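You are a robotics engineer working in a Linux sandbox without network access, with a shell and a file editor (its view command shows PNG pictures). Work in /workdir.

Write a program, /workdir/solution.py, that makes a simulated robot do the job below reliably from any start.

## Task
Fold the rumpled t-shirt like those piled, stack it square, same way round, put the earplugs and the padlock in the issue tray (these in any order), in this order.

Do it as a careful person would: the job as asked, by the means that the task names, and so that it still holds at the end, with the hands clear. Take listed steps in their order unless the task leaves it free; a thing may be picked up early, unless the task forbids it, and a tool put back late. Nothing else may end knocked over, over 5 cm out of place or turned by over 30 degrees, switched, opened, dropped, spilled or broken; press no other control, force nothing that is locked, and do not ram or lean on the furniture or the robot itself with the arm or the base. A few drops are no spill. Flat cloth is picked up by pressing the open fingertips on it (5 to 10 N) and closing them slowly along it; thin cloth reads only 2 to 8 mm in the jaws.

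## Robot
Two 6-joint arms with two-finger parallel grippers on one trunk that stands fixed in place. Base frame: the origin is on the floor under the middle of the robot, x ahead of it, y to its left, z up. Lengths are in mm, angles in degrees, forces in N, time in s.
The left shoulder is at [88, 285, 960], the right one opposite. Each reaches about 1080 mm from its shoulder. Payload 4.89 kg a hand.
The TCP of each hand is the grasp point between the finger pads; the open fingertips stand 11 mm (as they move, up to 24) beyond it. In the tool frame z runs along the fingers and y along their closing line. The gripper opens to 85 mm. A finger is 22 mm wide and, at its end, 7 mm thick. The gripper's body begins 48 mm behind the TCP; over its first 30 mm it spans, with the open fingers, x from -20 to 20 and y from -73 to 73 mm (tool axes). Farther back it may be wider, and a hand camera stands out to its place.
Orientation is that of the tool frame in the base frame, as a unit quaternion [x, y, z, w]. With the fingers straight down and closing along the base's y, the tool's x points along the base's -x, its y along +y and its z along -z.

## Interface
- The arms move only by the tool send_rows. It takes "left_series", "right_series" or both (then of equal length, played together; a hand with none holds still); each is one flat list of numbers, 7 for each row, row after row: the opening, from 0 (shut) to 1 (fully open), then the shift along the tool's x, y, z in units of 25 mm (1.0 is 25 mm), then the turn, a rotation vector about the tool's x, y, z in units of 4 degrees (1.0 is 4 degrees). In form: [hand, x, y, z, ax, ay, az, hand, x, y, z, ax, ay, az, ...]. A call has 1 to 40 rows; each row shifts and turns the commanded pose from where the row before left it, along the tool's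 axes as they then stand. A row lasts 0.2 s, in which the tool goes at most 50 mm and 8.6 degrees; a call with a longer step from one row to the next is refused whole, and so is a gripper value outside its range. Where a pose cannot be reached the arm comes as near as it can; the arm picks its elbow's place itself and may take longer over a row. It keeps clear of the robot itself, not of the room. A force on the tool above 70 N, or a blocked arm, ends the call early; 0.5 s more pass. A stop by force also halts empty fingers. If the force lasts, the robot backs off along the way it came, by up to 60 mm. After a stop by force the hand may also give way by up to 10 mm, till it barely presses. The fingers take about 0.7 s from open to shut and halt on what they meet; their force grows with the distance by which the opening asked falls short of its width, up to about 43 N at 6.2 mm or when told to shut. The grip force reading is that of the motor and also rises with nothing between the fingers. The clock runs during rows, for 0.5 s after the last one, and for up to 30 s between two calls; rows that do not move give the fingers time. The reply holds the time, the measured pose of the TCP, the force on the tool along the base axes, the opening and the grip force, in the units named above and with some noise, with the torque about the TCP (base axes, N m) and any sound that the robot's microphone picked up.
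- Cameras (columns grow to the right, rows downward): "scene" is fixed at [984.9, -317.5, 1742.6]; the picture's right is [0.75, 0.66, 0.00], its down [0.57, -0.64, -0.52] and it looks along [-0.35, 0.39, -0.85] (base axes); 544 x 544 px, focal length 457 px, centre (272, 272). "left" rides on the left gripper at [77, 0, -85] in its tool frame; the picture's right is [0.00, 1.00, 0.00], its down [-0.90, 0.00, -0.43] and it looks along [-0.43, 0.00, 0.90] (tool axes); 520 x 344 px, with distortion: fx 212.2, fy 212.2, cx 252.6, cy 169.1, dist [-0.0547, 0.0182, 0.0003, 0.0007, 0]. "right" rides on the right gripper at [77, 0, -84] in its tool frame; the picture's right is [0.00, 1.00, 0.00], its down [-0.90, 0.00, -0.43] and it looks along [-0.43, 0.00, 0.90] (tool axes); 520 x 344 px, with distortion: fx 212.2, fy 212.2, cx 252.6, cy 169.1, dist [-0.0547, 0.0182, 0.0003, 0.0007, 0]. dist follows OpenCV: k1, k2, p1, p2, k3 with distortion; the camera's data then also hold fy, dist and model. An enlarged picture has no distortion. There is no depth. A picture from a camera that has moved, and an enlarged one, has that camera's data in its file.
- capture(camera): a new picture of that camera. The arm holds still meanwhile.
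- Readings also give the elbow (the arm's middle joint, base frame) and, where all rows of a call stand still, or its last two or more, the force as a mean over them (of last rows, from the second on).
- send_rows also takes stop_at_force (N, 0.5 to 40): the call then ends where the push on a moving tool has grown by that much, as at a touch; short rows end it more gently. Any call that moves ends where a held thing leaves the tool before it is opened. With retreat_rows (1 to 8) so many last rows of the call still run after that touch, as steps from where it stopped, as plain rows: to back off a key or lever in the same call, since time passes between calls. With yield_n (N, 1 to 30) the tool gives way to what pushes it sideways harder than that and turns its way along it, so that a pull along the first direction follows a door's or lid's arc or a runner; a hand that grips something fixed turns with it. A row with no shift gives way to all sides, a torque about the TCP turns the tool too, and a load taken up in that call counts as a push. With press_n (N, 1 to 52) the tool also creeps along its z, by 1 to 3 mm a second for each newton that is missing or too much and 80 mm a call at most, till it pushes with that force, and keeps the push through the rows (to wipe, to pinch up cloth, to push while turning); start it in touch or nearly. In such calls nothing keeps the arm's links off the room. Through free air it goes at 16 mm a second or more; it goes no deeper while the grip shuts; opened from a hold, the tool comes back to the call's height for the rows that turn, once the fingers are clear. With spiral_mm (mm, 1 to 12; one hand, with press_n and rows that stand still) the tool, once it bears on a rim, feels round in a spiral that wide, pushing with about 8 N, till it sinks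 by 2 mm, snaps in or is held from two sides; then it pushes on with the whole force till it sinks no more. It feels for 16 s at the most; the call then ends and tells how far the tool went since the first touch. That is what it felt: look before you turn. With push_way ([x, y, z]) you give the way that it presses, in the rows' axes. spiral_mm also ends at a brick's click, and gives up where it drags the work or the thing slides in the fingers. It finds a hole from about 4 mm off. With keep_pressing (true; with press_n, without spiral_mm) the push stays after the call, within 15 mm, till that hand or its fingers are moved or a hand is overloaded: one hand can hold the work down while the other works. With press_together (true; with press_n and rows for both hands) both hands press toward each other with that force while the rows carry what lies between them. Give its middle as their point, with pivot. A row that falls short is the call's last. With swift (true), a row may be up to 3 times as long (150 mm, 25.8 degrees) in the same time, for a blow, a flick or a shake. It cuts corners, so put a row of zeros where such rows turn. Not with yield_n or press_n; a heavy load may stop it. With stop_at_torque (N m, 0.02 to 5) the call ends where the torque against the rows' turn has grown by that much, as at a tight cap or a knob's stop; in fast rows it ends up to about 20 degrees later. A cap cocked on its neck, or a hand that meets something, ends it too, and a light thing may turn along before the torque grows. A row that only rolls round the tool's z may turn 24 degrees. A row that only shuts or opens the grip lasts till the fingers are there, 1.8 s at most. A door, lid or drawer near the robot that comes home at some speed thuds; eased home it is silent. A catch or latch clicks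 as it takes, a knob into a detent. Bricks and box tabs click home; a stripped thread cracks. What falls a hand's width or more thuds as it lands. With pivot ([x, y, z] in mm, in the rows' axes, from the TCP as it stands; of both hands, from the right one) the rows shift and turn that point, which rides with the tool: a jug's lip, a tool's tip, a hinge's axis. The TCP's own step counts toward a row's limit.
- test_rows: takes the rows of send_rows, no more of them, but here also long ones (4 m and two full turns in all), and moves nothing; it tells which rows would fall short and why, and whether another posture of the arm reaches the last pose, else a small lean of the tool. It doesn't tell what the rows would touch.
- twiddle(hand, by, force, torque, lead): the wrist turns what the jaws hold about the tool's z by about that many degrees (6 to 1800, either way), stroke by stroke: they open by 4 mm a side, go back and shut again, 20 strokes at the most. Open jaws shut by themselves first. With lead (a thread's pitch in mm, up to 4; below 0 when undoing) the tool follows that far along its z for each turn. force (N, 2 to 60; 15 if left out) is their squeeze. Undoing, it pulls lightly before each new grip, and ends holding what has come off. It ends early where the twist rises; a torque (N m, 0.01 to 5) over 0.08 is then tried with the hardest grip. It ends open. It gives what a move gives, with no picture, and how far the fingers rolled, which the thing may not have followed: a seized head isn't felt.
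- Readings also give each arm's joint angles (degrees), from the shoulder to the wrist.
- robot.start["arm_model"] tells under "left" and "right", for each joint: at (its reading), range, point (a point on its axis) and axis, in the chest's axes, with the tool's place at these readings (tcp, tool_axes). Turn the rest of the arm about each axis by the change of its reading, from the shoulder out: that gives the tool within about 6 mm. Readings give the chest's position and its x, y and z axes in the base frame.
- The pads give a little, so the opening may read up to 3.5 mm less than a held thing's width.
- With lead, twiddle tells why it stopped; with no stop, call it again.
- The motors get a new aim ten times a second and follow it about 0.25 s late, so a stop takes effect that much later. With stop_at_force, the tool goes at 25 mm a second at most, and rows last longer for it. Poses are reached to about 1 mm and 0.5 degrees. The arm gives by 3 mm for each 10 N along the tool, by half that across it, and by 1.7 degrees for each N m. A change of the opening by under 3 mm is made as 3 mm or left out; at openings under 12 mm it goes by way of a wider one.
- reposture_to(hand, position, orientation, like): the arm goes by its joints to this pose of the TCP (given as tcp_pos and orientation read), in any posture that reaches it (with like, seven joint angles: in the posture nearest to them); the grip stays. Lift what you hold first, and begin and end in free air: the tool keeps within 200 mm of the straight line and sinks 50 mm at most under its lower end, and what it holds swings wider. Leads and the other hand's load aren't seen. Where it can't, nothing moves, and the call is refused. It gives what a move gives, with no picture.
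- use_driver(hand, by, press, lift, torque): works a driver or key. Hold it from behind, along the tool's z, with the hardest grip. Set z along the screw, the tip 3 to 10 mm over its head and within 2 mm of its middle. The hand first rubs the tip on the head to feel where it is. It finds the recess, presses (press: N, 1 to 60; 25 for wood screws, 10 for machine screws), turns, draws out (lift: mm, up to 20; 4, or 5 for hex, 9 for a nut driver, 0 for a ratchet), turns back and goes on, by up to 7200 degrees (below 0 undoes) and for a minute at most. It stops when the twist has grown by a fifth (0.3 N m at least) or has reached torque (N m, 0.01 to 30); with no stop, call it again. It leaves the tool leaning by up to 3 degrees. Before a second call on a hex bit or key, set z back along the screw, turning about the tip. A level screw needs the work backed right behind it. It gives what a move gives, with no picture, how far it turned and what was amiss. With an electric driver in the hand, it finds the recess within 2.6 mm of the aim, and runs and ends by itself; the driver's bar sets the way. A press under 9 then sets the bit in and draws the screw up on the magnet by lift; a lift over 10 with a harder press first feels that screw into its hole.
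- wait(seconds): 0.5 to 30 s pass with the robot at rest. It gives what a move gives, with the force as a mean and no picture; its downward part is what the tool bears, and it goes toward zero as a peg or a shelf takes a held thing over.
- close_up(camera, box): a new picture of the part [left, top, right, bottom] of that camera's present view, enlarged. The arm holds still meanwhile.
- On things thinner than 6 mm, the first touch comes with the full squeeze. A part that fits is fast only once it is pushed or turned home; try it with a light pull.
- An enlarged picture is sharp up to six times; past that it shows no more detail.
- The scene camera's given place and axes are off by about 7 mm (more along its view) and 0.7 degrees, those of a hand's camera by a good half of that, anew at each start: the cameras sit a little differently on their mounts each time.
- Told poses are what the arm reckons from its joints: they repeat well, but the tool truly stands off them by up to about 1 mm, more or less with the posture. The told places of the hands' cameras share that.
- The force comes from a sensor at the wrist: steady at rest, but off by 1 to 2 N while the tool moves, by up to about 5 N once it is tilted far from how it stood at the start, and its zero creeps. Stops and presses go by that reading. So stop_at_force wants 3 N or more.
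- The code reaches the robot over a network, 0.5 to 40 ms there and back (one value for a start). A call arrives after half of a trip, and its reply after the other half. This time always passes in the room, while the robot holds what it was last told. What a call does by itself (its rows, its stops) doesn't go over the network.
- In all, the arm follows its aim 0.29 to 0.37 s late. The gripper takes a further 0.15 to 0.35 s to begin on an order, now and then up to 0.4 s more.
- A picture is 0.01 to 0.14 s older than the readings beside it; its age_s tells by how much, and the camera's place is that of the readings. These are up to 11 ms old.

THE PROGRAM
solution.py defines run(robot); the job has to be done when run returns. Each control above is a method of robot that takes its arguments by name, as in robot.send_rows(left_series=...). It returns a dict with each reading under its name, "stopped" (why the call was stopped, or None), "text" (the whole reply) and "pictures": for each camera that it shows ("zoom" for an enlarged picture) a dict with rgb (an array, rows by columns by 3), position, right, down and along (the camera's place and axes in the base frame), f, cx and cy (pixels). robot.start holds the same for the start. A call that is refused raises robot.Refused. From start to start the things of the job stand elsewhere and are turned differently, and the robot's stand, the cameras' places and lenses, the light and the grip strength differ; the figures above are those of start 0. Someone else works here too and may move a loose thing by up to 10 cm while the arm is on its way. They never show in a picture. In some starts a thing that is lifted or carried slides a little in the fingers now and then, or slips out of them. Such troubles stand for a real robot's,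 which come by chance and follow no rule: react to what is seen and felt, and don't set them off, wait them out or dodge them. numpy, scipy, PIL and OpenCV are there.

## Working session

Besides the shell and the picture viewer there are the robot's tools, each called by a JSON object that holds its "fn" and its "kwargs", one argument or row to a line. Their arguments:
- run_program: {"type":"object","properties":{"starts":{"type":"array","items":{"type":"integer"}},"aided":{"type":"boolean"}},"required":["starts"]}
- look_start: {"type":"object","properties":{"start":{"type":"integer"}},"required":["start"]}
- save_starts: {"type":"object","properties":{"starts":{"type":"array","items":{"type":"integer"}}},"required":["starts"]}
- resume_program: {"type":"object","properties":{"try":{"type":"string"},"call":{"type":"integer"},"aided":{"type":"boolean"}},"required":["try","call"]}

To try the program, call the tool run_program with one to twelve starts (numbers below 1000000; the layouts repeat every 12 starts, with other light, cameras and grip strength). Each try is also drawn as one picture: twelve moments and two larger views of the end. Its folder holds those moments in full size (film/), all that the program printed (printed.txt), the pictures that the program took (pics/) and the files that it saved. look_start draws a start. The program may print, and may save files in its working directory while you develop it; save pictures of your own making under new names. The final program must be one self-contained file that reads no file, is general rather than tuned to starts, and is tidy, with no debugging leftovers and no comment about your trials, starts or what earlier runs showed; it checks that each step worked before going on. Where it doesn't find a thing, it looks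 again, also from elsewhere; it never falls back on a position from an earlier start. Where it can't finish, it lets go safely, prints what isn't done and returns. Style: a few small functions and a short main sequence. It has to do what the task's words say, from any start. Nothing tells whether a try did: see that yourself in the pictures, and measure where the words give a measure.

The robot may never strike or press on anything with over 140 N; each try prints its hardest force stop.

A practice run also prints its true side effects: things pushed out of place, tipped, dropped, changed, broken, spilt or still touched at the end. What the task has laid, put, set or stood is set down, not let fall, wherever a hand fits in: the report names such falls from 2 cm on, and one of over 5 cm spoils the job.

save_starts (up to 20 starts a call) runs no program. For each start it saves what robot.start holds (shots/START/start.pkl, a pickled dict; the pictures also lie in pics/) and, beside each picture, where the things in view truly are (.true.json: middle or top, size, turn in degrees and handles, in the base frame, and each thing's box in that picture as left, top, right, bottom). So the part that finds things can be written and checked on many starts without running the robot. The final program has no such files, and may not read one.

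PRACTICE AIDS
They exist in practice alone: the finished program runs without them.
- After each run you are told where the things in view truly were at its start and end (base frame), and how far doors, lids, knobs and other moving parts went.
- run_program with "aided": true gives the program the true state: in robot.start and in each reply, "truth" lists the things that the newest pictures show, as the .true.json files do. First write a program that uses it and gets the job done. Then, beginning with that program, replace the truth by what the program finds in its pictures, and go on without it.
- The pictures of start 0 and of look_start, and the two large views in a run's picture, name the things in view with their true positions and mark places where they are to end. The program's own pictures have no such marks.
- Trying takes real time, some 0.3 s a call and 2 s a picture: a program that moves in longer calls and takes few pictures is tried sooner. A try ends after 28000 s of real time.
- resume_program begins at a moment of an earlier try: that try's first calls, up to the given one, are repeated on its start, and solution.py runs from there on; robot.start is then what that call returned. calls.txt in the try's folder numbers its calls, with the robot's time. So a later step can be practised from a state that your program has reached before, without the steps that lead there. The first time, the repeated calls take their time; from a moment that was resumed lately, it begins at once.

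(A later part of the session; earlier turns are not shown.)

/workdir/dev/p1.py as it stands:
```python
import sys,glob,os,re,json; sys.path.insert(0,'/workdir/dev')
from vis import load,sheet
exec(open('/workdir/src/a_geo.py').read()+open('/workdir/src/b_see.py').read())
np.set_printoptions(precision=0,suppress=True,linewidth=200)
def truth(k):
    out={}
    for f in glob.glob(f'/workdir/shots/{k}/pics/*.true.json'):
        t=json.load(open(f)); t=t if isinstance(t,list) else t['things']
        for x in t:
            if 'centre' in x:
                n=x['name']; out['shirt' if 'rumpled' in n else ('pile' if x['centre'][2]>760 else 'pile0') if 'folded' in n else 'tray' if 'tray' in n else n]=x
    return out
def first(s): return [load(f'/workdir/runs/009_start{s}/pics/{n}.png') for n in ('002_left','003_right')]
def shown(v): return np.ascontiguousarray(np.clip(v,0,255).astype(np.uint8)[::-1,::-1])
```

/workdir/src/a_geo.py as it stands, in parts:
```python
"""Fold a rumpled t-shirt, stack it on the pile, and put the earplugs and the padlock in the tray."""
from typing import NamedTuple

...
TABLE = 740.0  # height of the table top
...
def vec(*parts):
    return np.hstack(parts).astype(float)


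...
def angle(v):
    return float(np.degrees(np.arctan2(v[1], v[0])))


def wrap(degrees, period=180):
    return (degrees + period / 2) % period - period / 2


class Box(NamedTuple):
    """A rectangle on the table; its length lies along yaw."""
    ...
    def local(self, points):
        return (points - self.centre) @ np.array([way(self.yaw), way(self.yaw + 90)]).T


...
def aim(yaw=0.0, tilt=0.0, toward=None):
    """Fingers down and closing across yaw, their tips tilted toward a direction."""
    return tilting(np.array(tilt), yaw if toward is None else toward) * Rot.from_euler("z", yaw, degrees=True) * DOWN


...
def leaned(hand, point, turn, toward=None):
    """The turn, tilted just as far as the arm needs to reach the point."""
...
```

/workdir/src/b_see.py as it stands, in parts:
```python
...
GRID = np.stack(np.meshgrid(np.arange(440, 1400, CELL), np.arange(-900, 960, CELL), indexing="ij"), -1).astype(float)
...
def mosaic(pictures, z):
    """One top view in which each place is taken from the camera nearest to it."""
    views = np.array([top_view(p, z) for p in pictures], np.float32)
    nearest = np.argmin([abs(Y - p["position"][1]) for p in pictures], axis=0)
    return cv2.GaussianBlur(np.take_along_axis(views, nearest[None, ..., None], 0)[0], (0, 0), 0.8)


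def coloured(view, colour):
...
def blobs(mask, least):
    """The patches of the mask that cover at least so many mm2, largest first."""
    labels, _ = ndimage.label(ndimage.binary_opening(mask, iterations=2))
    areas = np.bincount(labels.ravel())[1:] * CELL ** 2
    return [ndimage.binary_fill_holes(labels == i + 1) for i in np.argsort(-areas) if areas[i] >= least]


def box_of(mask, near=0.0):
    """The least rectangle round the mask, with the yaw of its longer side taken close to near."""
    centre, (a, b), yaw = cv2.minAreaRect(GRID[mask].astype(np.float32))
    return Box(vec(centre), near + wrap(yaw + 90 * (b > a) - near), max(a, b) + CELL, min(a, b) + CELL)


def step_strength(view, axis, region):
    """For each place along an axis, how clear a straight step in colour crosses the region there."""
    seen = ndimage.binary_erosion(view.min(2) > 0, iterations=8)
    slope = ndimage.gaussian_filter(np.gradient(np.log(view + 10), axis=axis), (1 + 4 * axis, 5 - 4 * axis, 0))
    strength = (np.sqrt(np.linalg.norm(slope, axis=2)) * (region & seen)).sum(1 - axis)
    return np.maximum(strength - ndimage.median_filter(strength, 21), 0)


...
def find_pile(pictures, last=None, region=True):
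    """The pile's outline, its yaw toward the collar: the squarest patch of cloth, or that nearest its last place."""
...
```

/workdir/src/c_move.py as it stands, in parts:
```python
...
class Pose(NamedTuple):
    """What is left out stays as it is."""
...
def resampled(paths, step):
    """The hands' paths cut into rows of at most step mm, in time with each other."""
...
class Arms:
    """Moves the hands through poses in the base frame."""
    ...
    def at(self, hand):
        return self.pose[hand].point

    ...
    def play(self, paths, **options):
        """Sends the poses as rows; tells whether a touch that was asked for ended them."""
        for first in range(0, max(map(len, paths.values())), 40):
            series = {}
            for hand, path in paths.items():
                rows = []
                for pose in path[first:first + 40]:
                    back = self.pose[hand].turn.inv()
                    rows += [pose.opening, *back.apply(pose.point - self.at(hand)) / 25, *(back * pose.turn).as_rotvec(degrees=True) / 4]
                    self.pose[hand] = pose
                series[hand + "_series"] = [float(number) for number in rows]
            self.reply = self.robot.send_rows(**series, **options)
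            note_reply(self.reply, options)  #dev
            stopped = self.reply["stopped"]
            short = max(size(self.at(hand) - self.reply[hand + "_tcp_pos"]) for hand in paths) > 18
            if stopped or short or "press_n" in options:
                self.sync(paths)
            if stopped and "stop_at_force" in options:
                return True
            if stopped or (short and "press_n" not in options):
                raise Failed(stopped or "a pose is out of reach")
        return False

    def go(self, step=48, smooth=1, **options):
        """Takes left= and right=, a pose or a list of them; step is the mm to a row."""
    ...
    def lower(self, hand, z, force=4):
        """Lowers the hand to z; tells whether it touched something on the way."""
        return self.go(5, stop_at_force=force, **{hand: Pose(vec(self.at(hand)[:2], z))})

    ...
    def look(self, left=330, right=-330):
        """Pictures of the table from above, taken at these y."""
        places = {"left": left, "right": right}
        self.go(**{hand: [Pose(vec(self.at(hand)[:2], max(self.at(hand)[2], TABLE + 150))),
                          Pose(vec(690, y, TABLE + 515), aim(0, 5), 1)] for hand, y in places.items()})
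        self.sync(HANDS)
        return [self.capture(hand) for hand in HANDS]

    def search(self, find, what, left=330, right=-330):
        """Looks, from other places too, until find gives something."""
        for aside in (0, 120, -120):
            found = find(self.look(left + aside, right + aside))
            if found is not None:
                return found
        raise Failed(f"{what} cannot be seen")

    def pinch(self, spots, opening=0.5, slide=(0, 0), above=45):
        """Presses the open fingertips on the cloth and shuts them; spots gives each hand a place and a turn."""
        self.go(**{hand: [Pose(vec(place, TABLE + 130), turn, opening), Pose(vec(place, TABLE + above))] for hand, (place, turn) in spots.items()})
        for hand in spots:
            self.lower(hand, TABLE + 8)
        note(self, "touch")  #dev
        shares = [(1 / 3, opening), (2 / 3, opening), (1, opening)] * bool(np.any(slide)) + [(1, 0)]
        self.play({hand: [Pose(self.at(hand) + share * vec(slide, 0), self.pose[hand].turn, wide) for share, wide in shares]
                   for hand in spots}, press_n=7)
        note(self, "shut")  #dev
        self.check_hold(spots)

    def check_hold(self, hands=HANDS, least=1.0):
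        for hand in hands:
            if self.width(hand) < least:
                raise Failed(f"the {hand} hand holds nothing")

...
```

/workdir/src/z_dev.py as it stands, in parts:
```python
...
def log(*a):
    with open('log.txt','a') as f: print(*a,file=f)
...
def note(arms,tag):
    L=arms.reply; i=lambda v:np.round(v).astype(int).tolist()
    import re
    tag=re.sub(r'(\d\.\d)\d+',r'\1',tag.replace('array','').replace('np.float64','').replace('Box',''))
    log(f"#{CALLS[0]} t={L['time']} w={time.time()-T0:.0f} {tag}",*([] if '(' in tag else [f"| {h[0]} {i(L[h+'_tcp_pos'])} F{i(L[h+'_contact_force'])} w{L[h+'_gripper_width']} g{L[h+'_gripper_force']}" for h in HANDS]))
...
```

View /workdir/pics/t.png

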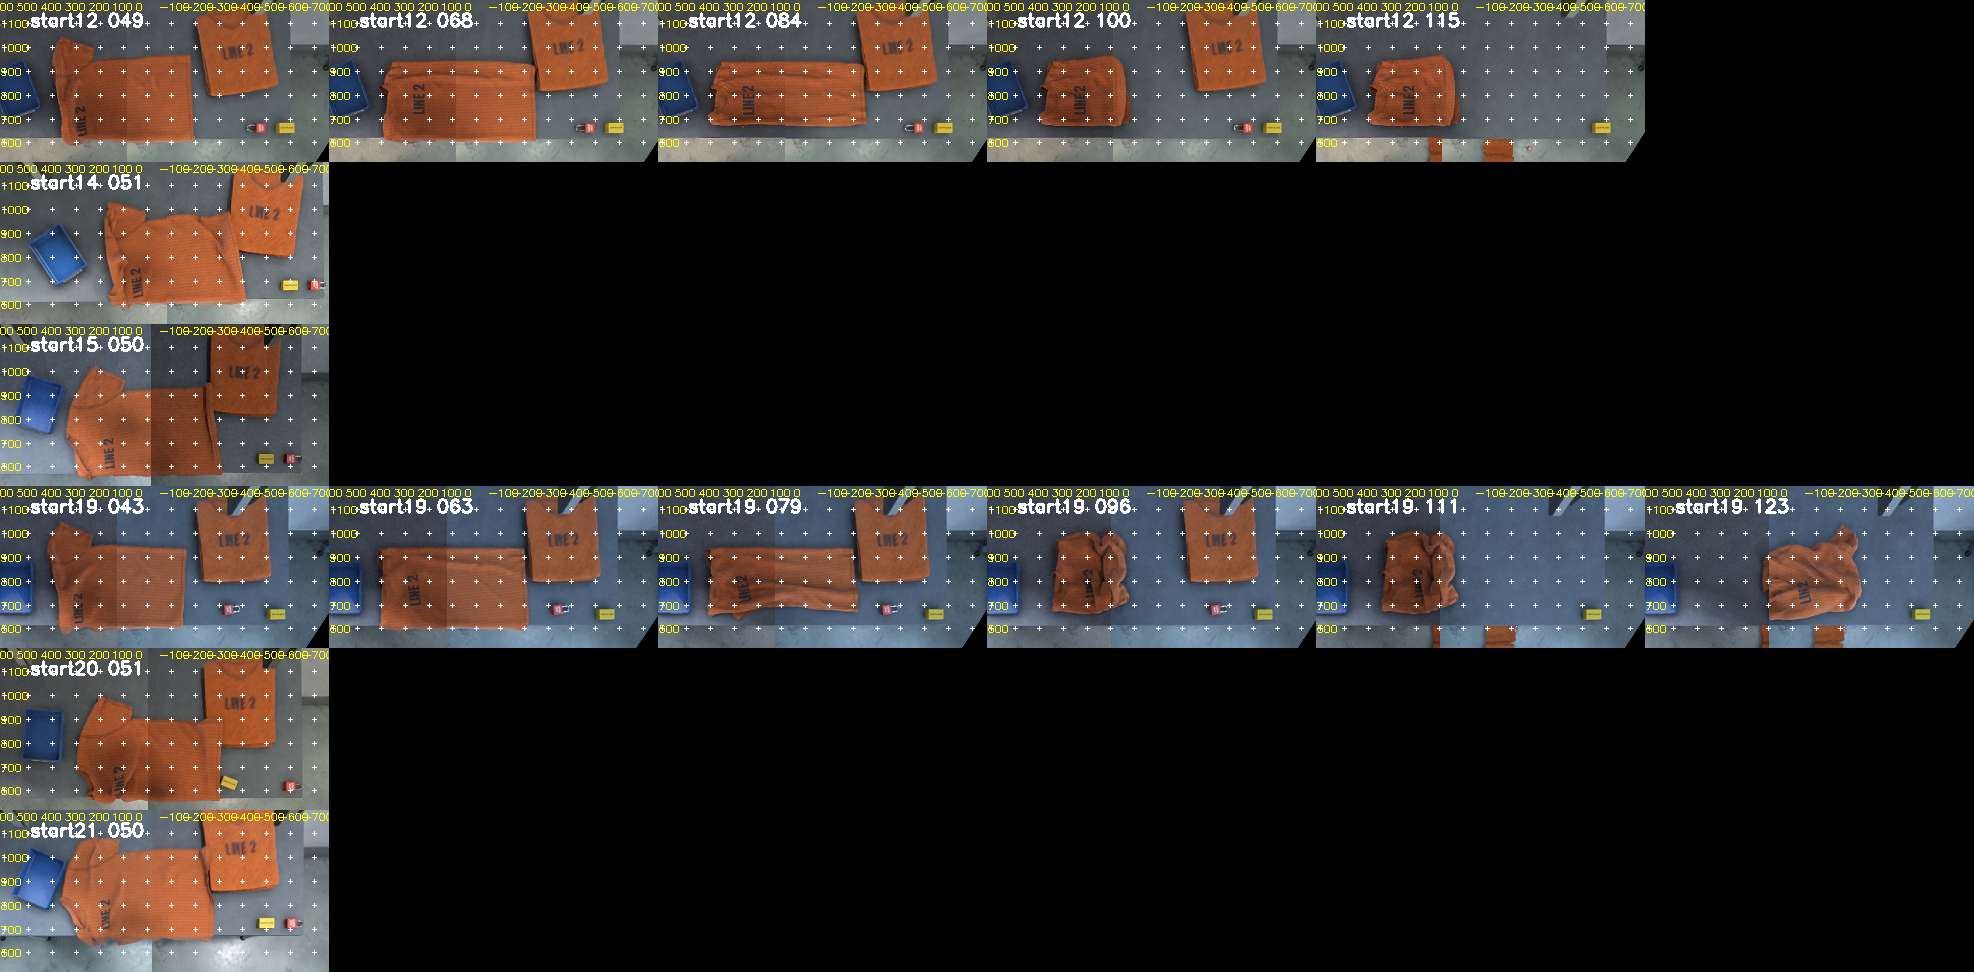

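```bash
cd /workdir; cat > /tmp/h.py <<'E'
import sys; sys.path.insert(0,'/workdir/dev')
from p1 import *
for s in range(12,24):
    P=first(s); pile=find_pile(P)
    al,ac=np.moveaxis(abs(pile.local(GRID)),2,0)
    m=blobs(coloured(mosaic(P,762),'orange')&((al>pile.length/2+20)|(ac>pile.width/2+14))&(X<1300),30000)[0]
    p=GRID[m]; c=p.mean(0); e=np.linalg.eigh(np.cov(p.T))[1][:,1]; e*=np.sign(e[1])
    t=open(f'/workdir/runs/009_start{s}/log.txt').read().split('\n')
    g=lambda k:next((l for l in t if k in l),'')
    print(s,c,round(angle(e)),m.sum()*4,t[0].split()[3], re.findall(r'l (\[.*?\])',g('taut'))[0],re.findall(r'r (\[.*?\])',g('taut'))[0],g('hang own').split('own')[1][:105])
    print('      ',g('spread own').split('own')[1][:125])
E
python3 /tmp/h.py; python3 dev/mos.py 009 1 4 2.9
```

```text
12 [859. 155.] 88 85088 0 [851, 366, 1333] [851, -180, 1328]  [[867, -168, 1300], [874, -152, 841], [923, 342, 797], [871, 386, 1240]] neck [836, 376, 1136] open 0.09
        [[627, -183, 612], [968, -175, 750], [1021, 375, 743], [588, 313, 465]] neck [682, 337, 742] open 0.61 top 788.0
13 [867.  15.] 83 85308 60 [852, 214, 1332] [850, -330, 1330]  [[868, -325, 1308], [860, -322, 852], [881, 192, 782], [887, 228, 1238]] neck [877, 235, 1117] open 0.1 
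        [[672, -391, 623], [1015, -374, 743], [1072, 156, 747], [659, 84, 478]] neck [761, 144, 749] open 0.6 top 787.0
14 [824.  18.] 75 84540 120 [851, 259, 1331] [850, -289, 1330]  [[872, -280, 1312], [869, -270, 851], [861, 223, 787], [886, 275, 1238]] neck [904, 275, 1125] open 0.1 
        [[631, -416, 651], [983, -344, 765], [1021, 165, 755], [613, 67, 476]] neck [712, 130, 766] open 0.61 top 787.0
15 [774. 119.] 81 84808 0 [850, 271, 1333] [851, -279, 1330]  [[872, -265, 1316], [871, -267, 850], [851, 250, 789], [882, 274, 1238]] neck [935, 232, 1135] open 0.09
        [[574, -306, 629], [923, -268, 792], [1001, 237, 752], [562, 183, 478]] neck [651, 291, 767] open 0.68 top 794.0
16 [772.  -2.] 93 83164 60 [850, 213, 1332] [855, -334, 1329]  [[872, -326, 1306], [872, -313, 851], [921, 178, 796], [889, 224, 1237]] neck [843, 219, 1130] open 0.09
        [[561, -406, 592], [899, -377, 756], [976, 147, 750], [544, 101, 466]] neck [636, 140, 742] open 0.61 top 783.0
17 [722. 216.] 92 82600 120 [849, 445, 1333] [848, -96, 1330]  [[870, -90, 1309], [873, -84, 850], [914, 418, 792], [877, 461, 1243]] neck [824, 444, 1131] open 0.09 t
        [[570, -95, 589], [870, -151, 796], [975, 348, 747], [567, 388, 750]] neck [652, 287, 742] open 0.56 top 826.0
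18 [848. 135.] 85 84564 0 [851, 289, 1333] [850, -260, 1330]  [[864, -255, 1304], [869, -239, 847], [865, 253, 790], [883, 304, 1240]] neck [913, 327, 1130] open 0.09
        [[608, -255, 597], [946, -252, 757], [1031, 270, 748], [624, 227, 469]] neck [708, 294, 742] open 0.63 top 768.0
19 [786. 151.] 95 84788 60 [850, 436, 1332] [851, -102, 1332]  [[868, -96, 1309], [876, -95, 853], [916, 414, 790], [877, 455, 1240]] neck [825, 438, 1127] open 0.09 t
        [[620, -132, 595], [937, -165, 754], [1025, 386, 743], [596, 331, 470]] neck [702, 340, 742] open 0.59 top 779.0
20 [727.  96.] 88 83248 120 [848, 341, 1332] [856, -210, 1330]  [[875, -206, 1312], [865, -190, 851], [864, 308, 789], [868, 356, 1241]] neck [891, 376, 1129] open 0.09
        [[575, -265, 595], [868, -309, 784], [976, 203, 765], [553, 144, 488]] neck [625, 250, 742] open 0.62 top 788.0
21 [892. 113.] 76 87488 0 [851, 263, 1332] [852, -282, 1329]  [[866, -269, 1305], [882, -259, 835], [857, 255, 776], [886, 277, 1233]] neck [942, 253, 1113] open 0.09
        [[649, -250, 611], [1015, -250, 787], [1043, 239, 741], [665, 207, 488]] neck [747, 313, 771] open 0.65 top 792.0
22 [854. 222.] 91 84380 60 [846, 446, 1331] [850, -93, 1333]  [[863, -84, 1298], [869, -78, 844], [915, 430, 798], [871, 461, 1241]] neck [818, 428, 1136] open 0.09 t
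        [[669, -97, 555], [963, -141, 751], [1052, 397, 749], [631, 357, 451]] neck [729, 328, 742] open 0.52 top 778.0
23 [772.   4.] 98 86296 120 [847, 248, 1333] [850, -291, 1331]  [[866, -283, 1309], [873, -283, 857], [876, 211, 785], [869, 274, 1244]] neck [859, 292, 1128] open 0.09
        [[568, -392, 603], [904, -388, 752], [977, 149, 749], [549, 81, 480]] neck [658, 102, 742] open 0.61 top 777.0
```

View /workdir/pics/t.png

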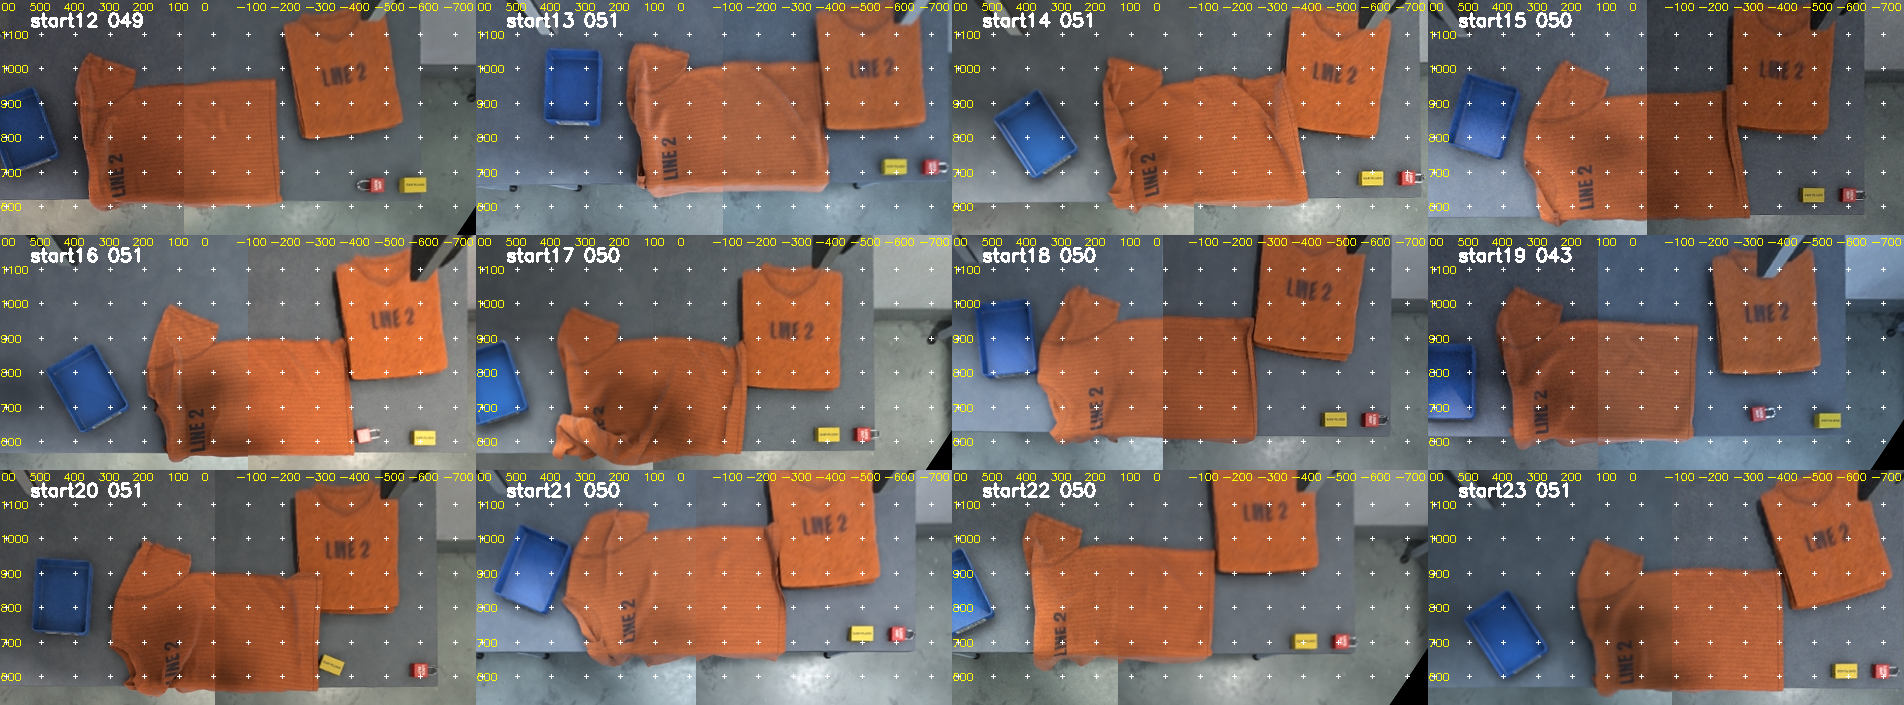

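```bash
cd /workdir; sed -n 14,42p runs/009_start12/log.txt | cut -c1-200; ls runs/009_start12/pics/*.png | tr '\n' ' '; python3 dev/mos.py 009 2,3,4 2 1.5 12
```

```text
#43 touch t=86.8 wall=1221 | l [829, 372, 770] F [0, 0, 1] w 42.9 g 0.0 | r [866, -160, 766] F [-1, 0, 2] w 43.1 g 0.2
#44 shut t=89.7 wall=1324 | l [830, 372, 770] F [0, -1, 8] w 3.5 g 26.8 | r [866, -159, 768] F [-1, 0, 6] w 4.0 g 26.9
#47 taut t=98.2 wall=1565 | l [554, 415, 1197] F [0, -4, -1] w 3.3 g 27.4 | r [554, -179, 1198] F [0, 5, 0] w 4.0 g 26.9
    hang2 own [[556, -181, 814], [566, -176, 1095], [619, 341, 1025], [521, 332, 679]] neck [580, 413, 1009] open 0.1 top 1189.0
  stopped: stopped in row 27 (right hand): the force on the tool passed its limit at 70 N (the readings are fro
#49 laid2 t=104.3 wall=1745 | l [916, 362, 781] F [0, -3, 0] w 3.3 g 27.3 | r [916, -227, 803] F [-2, 4, 3] w 4.0 g 26.8
    fold1 own [[618, -240, 682], [869, -229, 741], [775, 316, 741], [594, 286, 551]] neck [755, 347, 742] open 0.6 top 775.0
far fold [946.  93.] 89.84856000569847
A [667. 373.] B [ 679. -224.]
#58 touch t=118.7 wall=1882 | l [668, 373, 767] F [0, 1, 1] w 42.9 g 0.3 | r [680, -225, 766] F [0, 0, 2] w 43.1 g 0.1
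#59 shut t=124.9 wall=2005 | l [686, 373, 769] F [0, 0, 7] w 5.9 g 18.3 | r [698, -225, 768] F [1, 2, 7] w 4.8 g 8.2
#60 up t=128.7 wall=2105 | l [829, 377, 918] F [0, 0, 0] w 5.3 g 16.7 | r [841, -228, 918] F [0, 1, -1] w 4.4 g 7.0
#62 tucked t=131.7 wall=2180 | l [681, 377, 773] F [2, -1, 5] w 5.3 g 16.7 | r [693, -228, 770] F [1, 1, 3] w 4.4 g 7.7
    fold2 own [[780, -248, 742], [870, -230, 741], [774, 316, 741], [678, 283, 748]] neck [755, 347, 753] open 0.48 top 777.0
half [673.  45.] [942.  45.]
#72 touch t=145.4 wall=2296 | l [694, 45, 770] F [0, 2, 1] w 42.9 g 0.4 | r [920, 45, 770] F [-1, 0, 2] w 43.1 g 0.4
#73 shut t=148.9 wall=2365 | l [696, 63, 770] F [1, 3, 9] w 7.3 g 19.4 | r [921, 63, 771] F [0, 0, 8] w 3.3 g 26.3
d 150 h 190
#74 up t=151.9 wall=2434 | l [692, 196, 950] F [2, 2, 0] w 6.4 g 16.8 | r [923, 195, 950] F [-4, 1, -2] w 3.3 g 27.0
#76 tucked t=154.9 wall=2484 | l [692, 59, 778] F [1, 4, 8] w 6.8 g 17.4 | r [924, 60, 779] F [-1, 3, 7] w 3.3 g 27.2
    packet own [[789, 23, 742], [879, 52, 742], [776, 300, 741], [675, 278, 746]] neck [758, 339, 752] open 0.27 top 789.0
fold edge 32.0 top 402 [675.  62.] [938.  62.] x range 664 966
#86 dragged t=172.5 wall=2585 | l [690, 297, 1250] F [0, 0, 0] w 84.7 g 0.1 | r [758, -355, 790] F [22, 0, 56] w 85.6 g 1.2
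  short: {'right': array([ 758., -355.,  870.])} ['time: 173.5', "right joints allow a turn about the tool's z of: [180.0, -160.0]", 'stops so far: 1, the hardest at 70 N']
#90 dragged t=181.0 wall=2609 | l [691, 296, 1250] F [0, 0, 0] w 84.7 g 0.0 | r [773, -150, 787] F [1, -4, 9] w 86.5 g 1.8
pile [602.0, -168.0, 764.0] -80.0
#97 touch t=191.8 wall=2718 | l [696, 43, 777] F [0, 1, 2] w 42.9 g 0.1 | r [915, 46, 776] F [-2, 1, 3] w 42.9 g 0.1
#98 shut t=194.6 wall=2773 | l [698, 43, 774] F [0, 3, 6] w 0.0 g 21.6 | r [915, 47, 776] F [-3, 2, 6] w 4.4 g 26.6
#98 end t=194.6 wall=2773 | l [698, 43, 774] F [0, 3, 6] w 0.0 g 21.6 | r [915, 47, 776] F [-3, 2, 6] w 4.4 g 26.6
runs/009_start12/pics/000_left.png runs/009_start12/pics/000_right.png runs/009_start12/pics/000_scene.png runs/009_start12/pics/002_left.png runs/009_start12/pics/003_right.png runs/009_start12/pics/030_scene.png runs/009_start12/pics/032_right.png runs/009_start12/pics/042_scene.png runs/009_start12/pics/049_left.png runs/009_start12/pics/050_right.png runs/009_start12/pics/051_scene.png runs/009_start12/pics/061_scene.png runs/009_start12/pics/068_left.png runs/009_start12/pics/069_right.png runs/009_start12/pics/070_zoom.png runs/009_start12/pics/078_scene.png runs/009_start12/pics/084_left.png runs/009_start12/pics/085_right.png runs/009_start12/pics/086_zoom.png runs/009_start12/pics/087_zoom.png runs/009_start12/pics/094_scene.png runs/009_start12/pics/100_left.png runs/009_start12/pics/101_right.png runs/009_start12/pics/102_zoom.png runs/009_start12/pics/103_scene.png runs/009_start12/pics/115_left.png runs/009_start12/pics/116_right.png 
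```

View /workdir/pics/t.png

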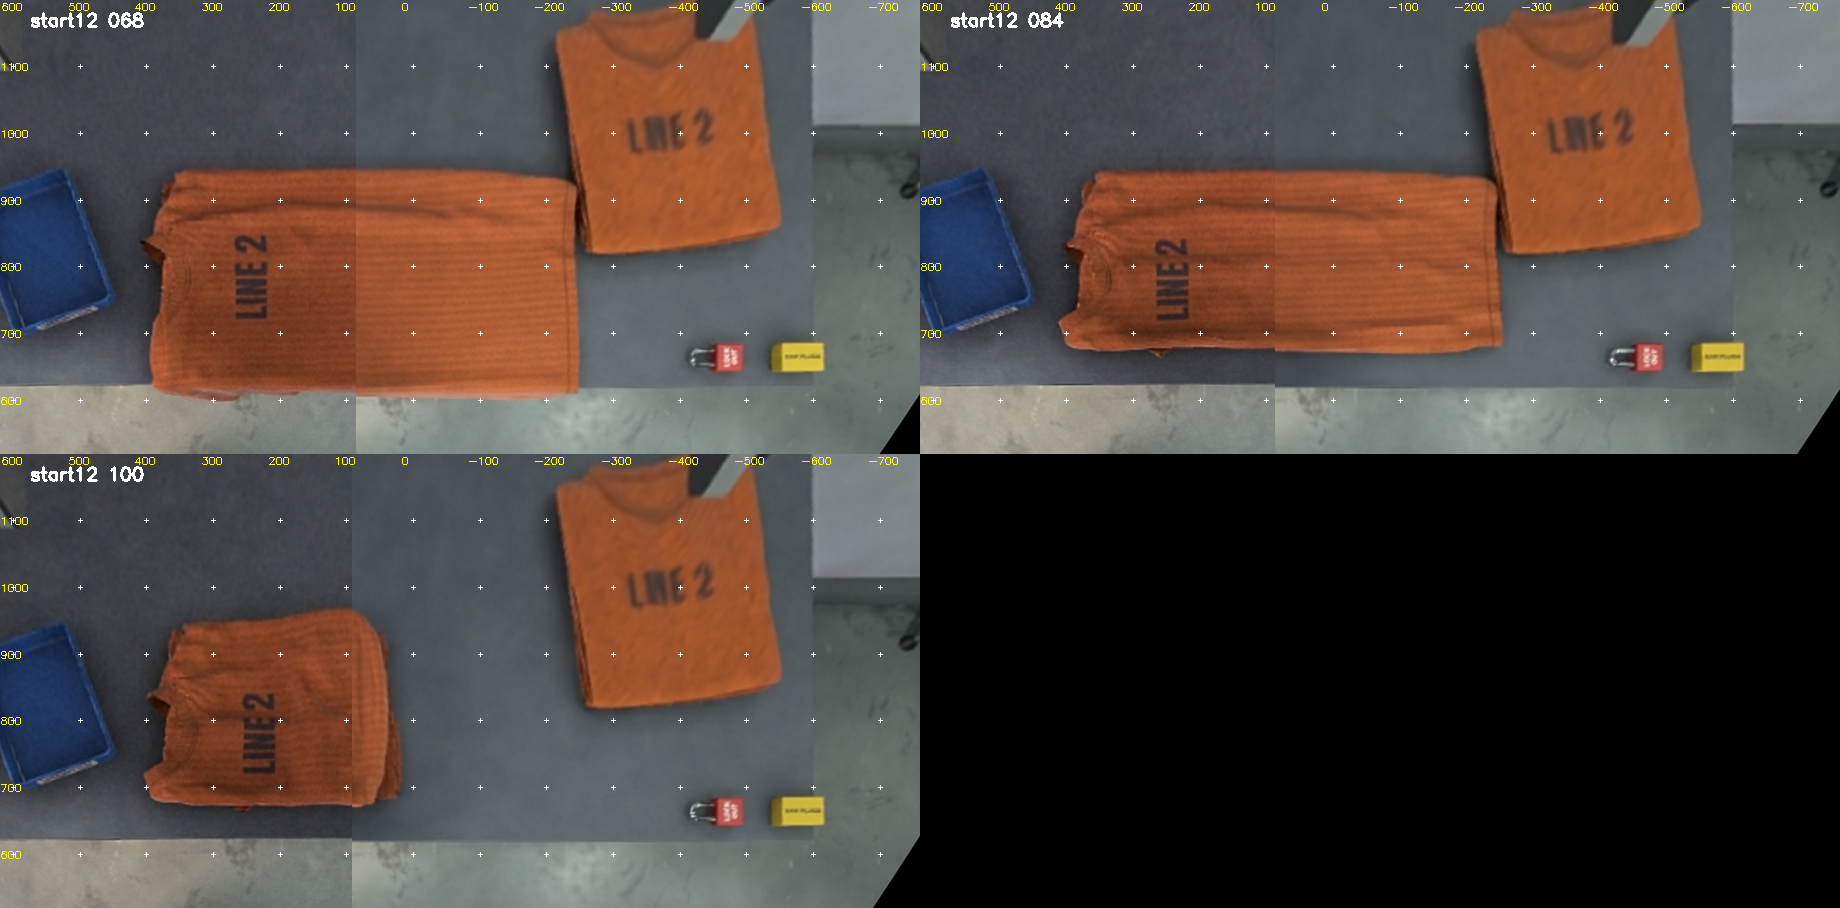

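```bash
cd /workdir; python3 - <<'E'
import re
p='src/b_see.py'; s=open(p).read()
s=s.replace('''def step_strength(''','''def squared(mask, near):
    """The rectangle that holds the mask but for small points; its length lies close to near."""
    frame = Box(vec(0, 0), near + wrap(box_of(mask).yaw - near, 90), 0, 0)
    low, high = np.percentile(frame.local(GRID[mask]), (1, 99), axis=0)
    return Box(frame.at(*(low + high) / 2), frame.yaw, *(high - low) / 0.98)


def long_axis(mask):
    """The mask's middle and the direction, to the left, in which it is longest."""
    axis = np.linalg.eigh(np.cov(GRID[mask].T))[1][:, 1]
    return Box(GRID[mask].mean(0), angle(axis) % 180, 0, 0)


def step_strength(''')
open(p,'w').write(s)

p='src/c_move.py'; s=open(p).read()
old=s[s.index('    def pinch('):s.index('    def check_hold')]
new='''    def pinch(self, spots, opening=0.5, slide=(0, 0), above=45, floor=TABLE):
        """Presses the open fingertips on the cloth and shuts them; spots gives each hand a place, a yaw and a tilt."""
        turns = {hand: leaned(hand, vec(place, floor + above), aim(yaw, tilt), yaw) for hand, (place, yaw, tilt) in spots.items()}
        self.go(**{hand: [Pose(vec(place, floor + 130), turns[hand], opening), Pose(vec(place, floor + above))] for hand, (place, *_) in spots.items()})
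        for hand in spots:
            self.lower(hand, floor + 8)
        note(self, "touch")  #dev
        shares = [(1 / 3, opening), (2 / 3, opening), (1, opening)] * bool(np.any(slide)) + [(1, 0)]
        self.play({hand: [Pose(self.at(hand) + share * vec(slide, 0), self.pose[hand].turn, wide) for share, wide in shares]
                   for hand in spots}, press_n=7)
        note(self, "shut")  #dev
        self.check_hold(spots)

'''
s=s.replace(old,new)
s=s.replace('''            if stopped and "stop_at_force" in options:
                return True
''','''            if stopped and "left the tool" in stopped and all(self.pose[hand].opening for hand in paths):
                done = first + int(re.search(r"row (\\d+)", stopped)[1]) - 1
                rest = resampled({hand: [self.pose[hand]] + path[done:] for hand, path in paths.items()}, 49)
                return self.play(rest, **options)  # open fingers only came off something they rested on
            if stopped and "stop_at_force" in options:
                return True
''')
open(p,'w').write(s)
p='src/a_geo.py'; s=open(p).read()
s=s.replace('from typing import','import re\nfrom typing import')
open(p,'w').write(s)
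E
grep -h "stopped" runs/01[12]*/log.txt | sort | uniq -c | sort -rn | head; cat runs/012_start24/log.txt | cut -c1-200; tail -30 runs/011_start25/log.txt | cut -c1-220
```

```text
      4     raise Failed(stopped or "a pose is out of reach")
      1 <run_path>.Failed: stopped in row 3 (right hand): the held thing left the tool; the commanded pose is now the measured one
      1   stopped: stopped in row 3 (right hand): the held thing left the tool; the commanded pose is now the measured one
layout 0
squeeze 570 -300 15 ['ok', 'ok', 'ok', '2X84']
squeeze 570 -300 25 ['ok', '2X84', 'ok', '2X135']
squeeze 570 -300 35 ['ok', '2X51', 'ok', '2X144']
squeeze 570 -240 15 ['ok', 'ok', 'ok', '2X41']
squeeze 570 -240 25 ['ok', '2X65', 'ok', '2X99']
squeeze 570 -240 35 ['ok', '2X56', 'ok', '2X114']
pair 570 -340 22 ['ok', 'ok', 'ok', 'ok']
pair 570 -340 32 ['ok', 'ok', 'ok', 'ok']
pair 570 50 22 ['ok', 'ok', 'ok', 'ok']
pair 570 50 32 ['ok', 'ok', 'ok', 'ok']
pair 570 200 22 ['ok', 'ok', 'ok', 'ok']
pair 570 200 32 ['ok', 'ok', 'ok', 'ok']
squeeze 620 -300 15 ['2X53', '2X71', '2X30', '2X78']
squeeze 620 -300 25 ['2X114', '2X134', '2X114', '2X124']
squeeze 620 -300 35 ['2X116', '2X148', '2X125', '2X154']
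squeeze 620 -240 15 ['2X29', '2X36', 'ok', '2X35']
squeeze 620 -240 25 ['2X91', '2X95', '2X69', '2X75']
squeeze 620 -240 35 ['2X99', '2X115', '2X86', '2X113']
pair 620 -340 22 ['ok', 'ok', 'ok', 'ok']
pair 620 -340 32 ['ok', 'ok', 'ok', 'ok']
pair 620 50 22 ['ok', 'ok', 'ok', 'ok']
pair 620 50 32 ['ok', 'ok', 'ok', 'ok']
pair 620 200 22 ['ok', 'ok', 'ok', 'ok']
pair 620 200 32 ['ok', 'ok', 'ok', 'ok']
squeeze 675 -300 15 ['2X5', '2X26', 'ok', '2X23']
squeeze 675 -300 25 ['2X63', '2X64', 'ok', '2X61']
squeeze 675 -300 35 ['2X110', '2X125', '2X55', '2X116']
squeeze 675 -240 15 ['ok', 'ok', 'ok', 'ok']
squeeze 675 -240 25 ['2X8', '2X14', 'ok', '2X19']
squeeze 675 -240 35 ['2X71', '2X83', 'ok', '2X66']
pair 675 -340 22 ['ok', 'ok', 'ok', 'ok']
pair 675 -340 32 ['ok', 'ok', 'ok', 'ok']
pair 675 50 22 ['ok', 'ok', 'ok', 'ok']
pair 675 50 32 ['ok', 'ok', 'ok', 'ok']
pair 675 200 22 ['right hand would fall short: row 1, 2 (row 1: joint 3 at its end (1 is at the shoulder); short by 7.0 mm and 0.0 degrees; no clear posture reaches the', 'ok', 'ok', 'ok']
pair 675 200 32 ['right hand would fall short: row 1, 2 (row 1: joint 3 at its end (1 is at the shoulder); short by 7.0 mm and 0.0 degrees; no clear posture reaches the', 'ok', 'ok', 'ok']
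    end own [[758, 264, 743], [861, 79, 755], [821, 199, 741], [827, 369, 741]] neck [894, 227, 742] open 0.26 top 804.0
    end earplugs [666, -253, 751] -71.0
    end padlock [685, -85, 750] 17.0
         ~~~~^^^^^^^
  File "solution.py", line 579, in run
    drag_pile(bench,vec(lane,bench.collar-620)); truth('staged','pile','pile0')
    ~~~~~~~~~^^^^^^^^^^^^^^^^^^^^^^^^^^^^^^^^^^
  File "solution.py", line 488, in drag_pile
    pile = bench.see_pile()
  File "solution.py", line 419, in see_pile
    self.pile = self.arms.search(lambda pictures: find_pile(pictures, self.pile, region & self.top), "the pile", 380, y)
                ~~~~~~~~~~~~~~~~^^^^^^^^^^^^^^^^^^^^^^^^^^^^^^^^^^^^^^^^^^^^^^^^^^^^^^^^^^^^^^^^^^^^^^^^^^^^^^^^^^^^^^^^
  File "solution.py", line 337, in search
    found = find(self.look(left + aside, right + aside))
                 ~~~~~~~~~^^^^^^^^^^^^^^^^^^^^^^^^^^^^^
  File "solution.py", line 329, in look
    self.go(**{hand: [Pose(vec(self.at(hand)[:2], max(self.at(hand)[2], TABLE + 150))),
    ~~~~~~~^^^^^^^^^^^^^^^^^^^^^^^^^^^^^^^^^^^^^^^^^^^^^^^^^^^^^^^^^^^^^^^^^^^^^^^^^^^^
                      Pose(vec(690, y, TABLE + 515), aim(0, 5), 1)] for hand, y in places.items()})
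                      ^^^^^^^^^^^^^^^^^^^^^^^^^^^^^^^^^^^^^^^^^^^^^^^^^^^^^^^^^^^^^^^^^^^^^^^^^^^^^
  File "solution.py", line 307, in go
    return self.play({hand: path[1:] for hand, path in resampled(paths, 49).items()}, **options)
           ~~~~~~~~~^^^^^^^^^^^^^^^^^^^^^^^^^^^^^^^^^^^^^^^^^^^^^^^^^^^^^^^^^^^^^^^^^^^^^^^^^^^^
  File "solution.py", line 292, in play
    raise Failed(stopped or "a pose is out of reach")
<run_path>.Failed: stopped in row 3 (right hand): the held thing left the tool; the commanded pose is now the measured one

    end own [[860, 295, 749], [956, 286, 777], [936, 189, 776], [924, 346, 741]] neck [988, 194, 749] open 0.17 top 849.0
    end earplugs [711, -414, 751] -89.0
    end padlock [712, -526, 750] -180.0
    end pile [943, -216, 769] -90.0
    end pile0 [961, -224, 749] -93.0
    end tray [944, 544, 757] -90.0
```

```bash
cd /workdir; cat > /tmp/probe.py <<'E'
def run(robot):
    arms=Arms(robot); arms.look()
    def test(L,R):
        series={}
        for h,path in (('left',L),('right',R)):
            cur=arms.pose[h]; rows=[]
            for p,t in path:
                t=leaned(h,p,t); b=cur.turn.inv(); rows+=[.6,*b.apply(p-cur.point)/25,*(b*t).as_rotvec(degrees=True)/4]; cur=Pose(p,t)
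            series[h+'_series']=[float(v) for v in rows]
        t=robot.test_rows(**series)['text']
        if 'every row is in reach' in t: return 'ok'
        m=re.findall(r'row (\d+): ([a-z ]+)[^)]*?short by ([\d.]+)',t)
        return ','.join(f"{a}{'X' if 'other' in w else 'r'}{float(d):.0f}" for a,w,d in m[:2]) or t[:25]+t[60:130]
    for xe in (570,620,675):
        for y in (-290,-250,-210):
            for tilt in (-5,0,6):
                out=[]
                for zl,zr in ((768,768),(850,850),(900,900)):
                    l,r=vec(xe,y,zl),vec(xe+330,y,zr)
                    out.append(test([(l+[0,300,0],aim(0,tilt)),(l,aim(0,tilt))],[(r,aim(0)),(r,aim(0))]))
                log('squeeze',xe,y,tilt,out)
        for grip in (0,50):
            out=[]
            for yaw in (-13,0,30,60,75,90,97):
                P=Box(vec(xe+290-122*min(yaw,90)/90,-205),yaw,0,0); l,r=vec(P.at(-grip,165),768),vec(P.at(-grip,-165),768)
                tl=np.degrees(np.arccos(-leaned('left',l,aim(yaw-90)).apply([0,0,1])[2])); tr=np.degrees(np.arccos(-leaned('right',r,aim(yaw-90)).apply([0,0,1])[2]))
                out.append(f"{yaw}:{tl:.0f}/{tr:.0f}:"+test([(l+[0,300,0],aim(yaw-90)),(l,aim(yaw-90))],[(r,aim(yaw-90)),(r,aim(yaw-90))]))
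            log('turn',xe,grip,out)
E
cat src/a_geo.py src/b_see.py src/c_move.py src/d_things.py /tmp/probe.py src/z_dev.py > solution.py
```

```text
(no output)
```

{"fn": "run_program", "kwargs": {
  "starts": [24],
  "aided": true
}}

```text
start 24: the program ran to its end; ended at 3 s after 126 calls; force stops 0; side effects: none; picture: runs/013_start24/film.png
truly, at the start (base frame, mm): rumpled orange t-shirt middle [859.0, 139.0, 759.0], its own corners (two of the hem, then the upper outer ends) [[758.0, 264.0, 743.0], [861.0, 79.0, 755.0], [821.0, 199.0, 741.0], [827.0, 369.0, 741.0]], the middle of its top edge [894.0, 227.0, 742.0], 26% lying open; earplugs middle [666.0, -253.0, 751.0], turned -71.0 degrees; issue tray top [812.0, 546.0, 744.0], turned -70.0 degrees; padlock middle [685.0, -85.0, 750.0], turned 17.0 degrees
truly, at the end (base frame, mm): rumpled orange t-shirt middle [859.0, 139.0, 759.0], its own corners (two of the hem, then the upper outer ends) [[758.0, 264.0, 743.0], [861.0, 79.0, 755.0], [821.0, 199.0, 741.0], [827.0, 369.0, 741.0]], the middle of its top edge [894.0, 227.0, 742.0], 26% lying open; earplugs middle [666.0, -253.0, 751.0], turned -71.0 degrees; issue tray top [812.0, 546.0, 744.0], turned -70.0 degrees; padlock middle [685.0, -85.0, 750.0], turned 17.0 degrees
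solution.py:615: RuntimeWarning: invalid value encountered in arccos
  tl=np.degrees(np.arccos(-leaned('left',l,aim(yaw-90)).apply([0,0,1])[2])); tr=np.degrees(np.arccos(-leaned('right',r,aim(yaw-90)).apply([0,0,1])[2]))
```

```bash
cd /workdir; cat runs/013_start24/log.txt | cut -c1-200
```

```text
layout 0
squeeze 570 -290 -5 ['ok', 'ok', 'ok']
squeeze 570 -290 0 ['ok', 'ok', 'ok']
squeeze 570 -290 6 ['ok', 'ok', '2X31']
squeeze 570 -250 -5 ['ok', 'ok', 'ok']
squeeze 570 -250 0 ['ok', 'ok', 'ok']
squeeze 570 -250 6 ['ok', 'ok', '2X11']
squeeze 570 -210 -5 ['ok', 'ok', 'ok']
squeeze 570 -210 0 ['ok', 'ok', 'ok']
squeeze 570 -210 6 ['ok', 'ok', 'ok']
turn 570 0 ['-13:16/0:ok', '0:4/0:ok', '30:0/0:ok', '60:0/0:ok', '75:0/0:ok', '90:0/0:ok', '97:nan/nan:ok']
turn 570 50 ['-13:4/0:ok', '0:0/0:ok', '30:0/0:ok', '60:0/0:ok', '75:0/0:ok', '90:0/0:ok', '97:nan/nan:ok']
squeeze 620 -290 -5 ['ok', 'ok', 'ok']
squeeze 620 -290 0 ['ok', '2X18', 'ok']
squeeze 620 -290 6 ['ok', '2X44', '2X31']
squeeze 620 -250 -5 ['ok', 'ok', 'ok']
squeeze 620 -250 0 ['ok', 'ok', 'ok']
squeeze 620 -250 6 ['ok', '2X10', '2X4']
squeeze 620 -210 -5 ['ok', 'ok', 'ok']
squeeze 620 -210 0 ['ok', 'ok', 'ok']
squeeze 620 -210 6 ['ok', 'ok', 'ok']
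turn 620 0 ['-13:30/0:ok', '0:15/0:ok', '30:0/0:ok', '60:0/3:ok', '75:0/4:ok', '90:0/3:ok', '97:nan/4:ok']
turn 620 50 ['-13:15/0:ok', '0:4/0:ok', '30:0/0:ok', '60:0/0:ok', '75:0/0:ok', '90:0/0:ok', '97:nan/2:ok']
squeeze 675 -290 -5 ['ok', 'ok', 'ok']
squeeze 675 -290 0 ['ok', 'ok', 'ok']
squeeze 675 -290 6 ['ok', 'ok', 'ok']
squeeze 675 -250 -5 ['ok', 'ok', 'ok']
squeeze 675 -250 0 ['ok', 'ok', 'ok']
squeeze 675 -250 6 ['ok', 'ok', 'ok']
squeeze 675 -210 -5 ['ok', 'ok', 'ok']
squeeze 675 -210 0 ['ok', 'ok', 'ok']
squeeze 675 -210 6 ['ok', 'ok', 'ok']
turn 675 0 ['-13:57/0:ok', '0:29/0:ok', '30:3/10:ok', '60:0/17:ok', '75:0/18:ok', '90:0/16:ok', '97:nan/17:ok']
turn 675 50 ['-13:30/0:ok', '0:16/0:ok', '30:0/0:ok', '60:0/9:ok', '75:0/12:ok', '90:2/13:ok', '97:6/16:ok']
    end own [[758, 264, 743], [861, 79, 755], [821, 199, 741], [827, 369, 741]] neck [894, 227, 742] open 0.26 top 804.0
    end earplugs [666, -253, 751] -71.0
    end padlock [685, -85, 750] 17.0
```

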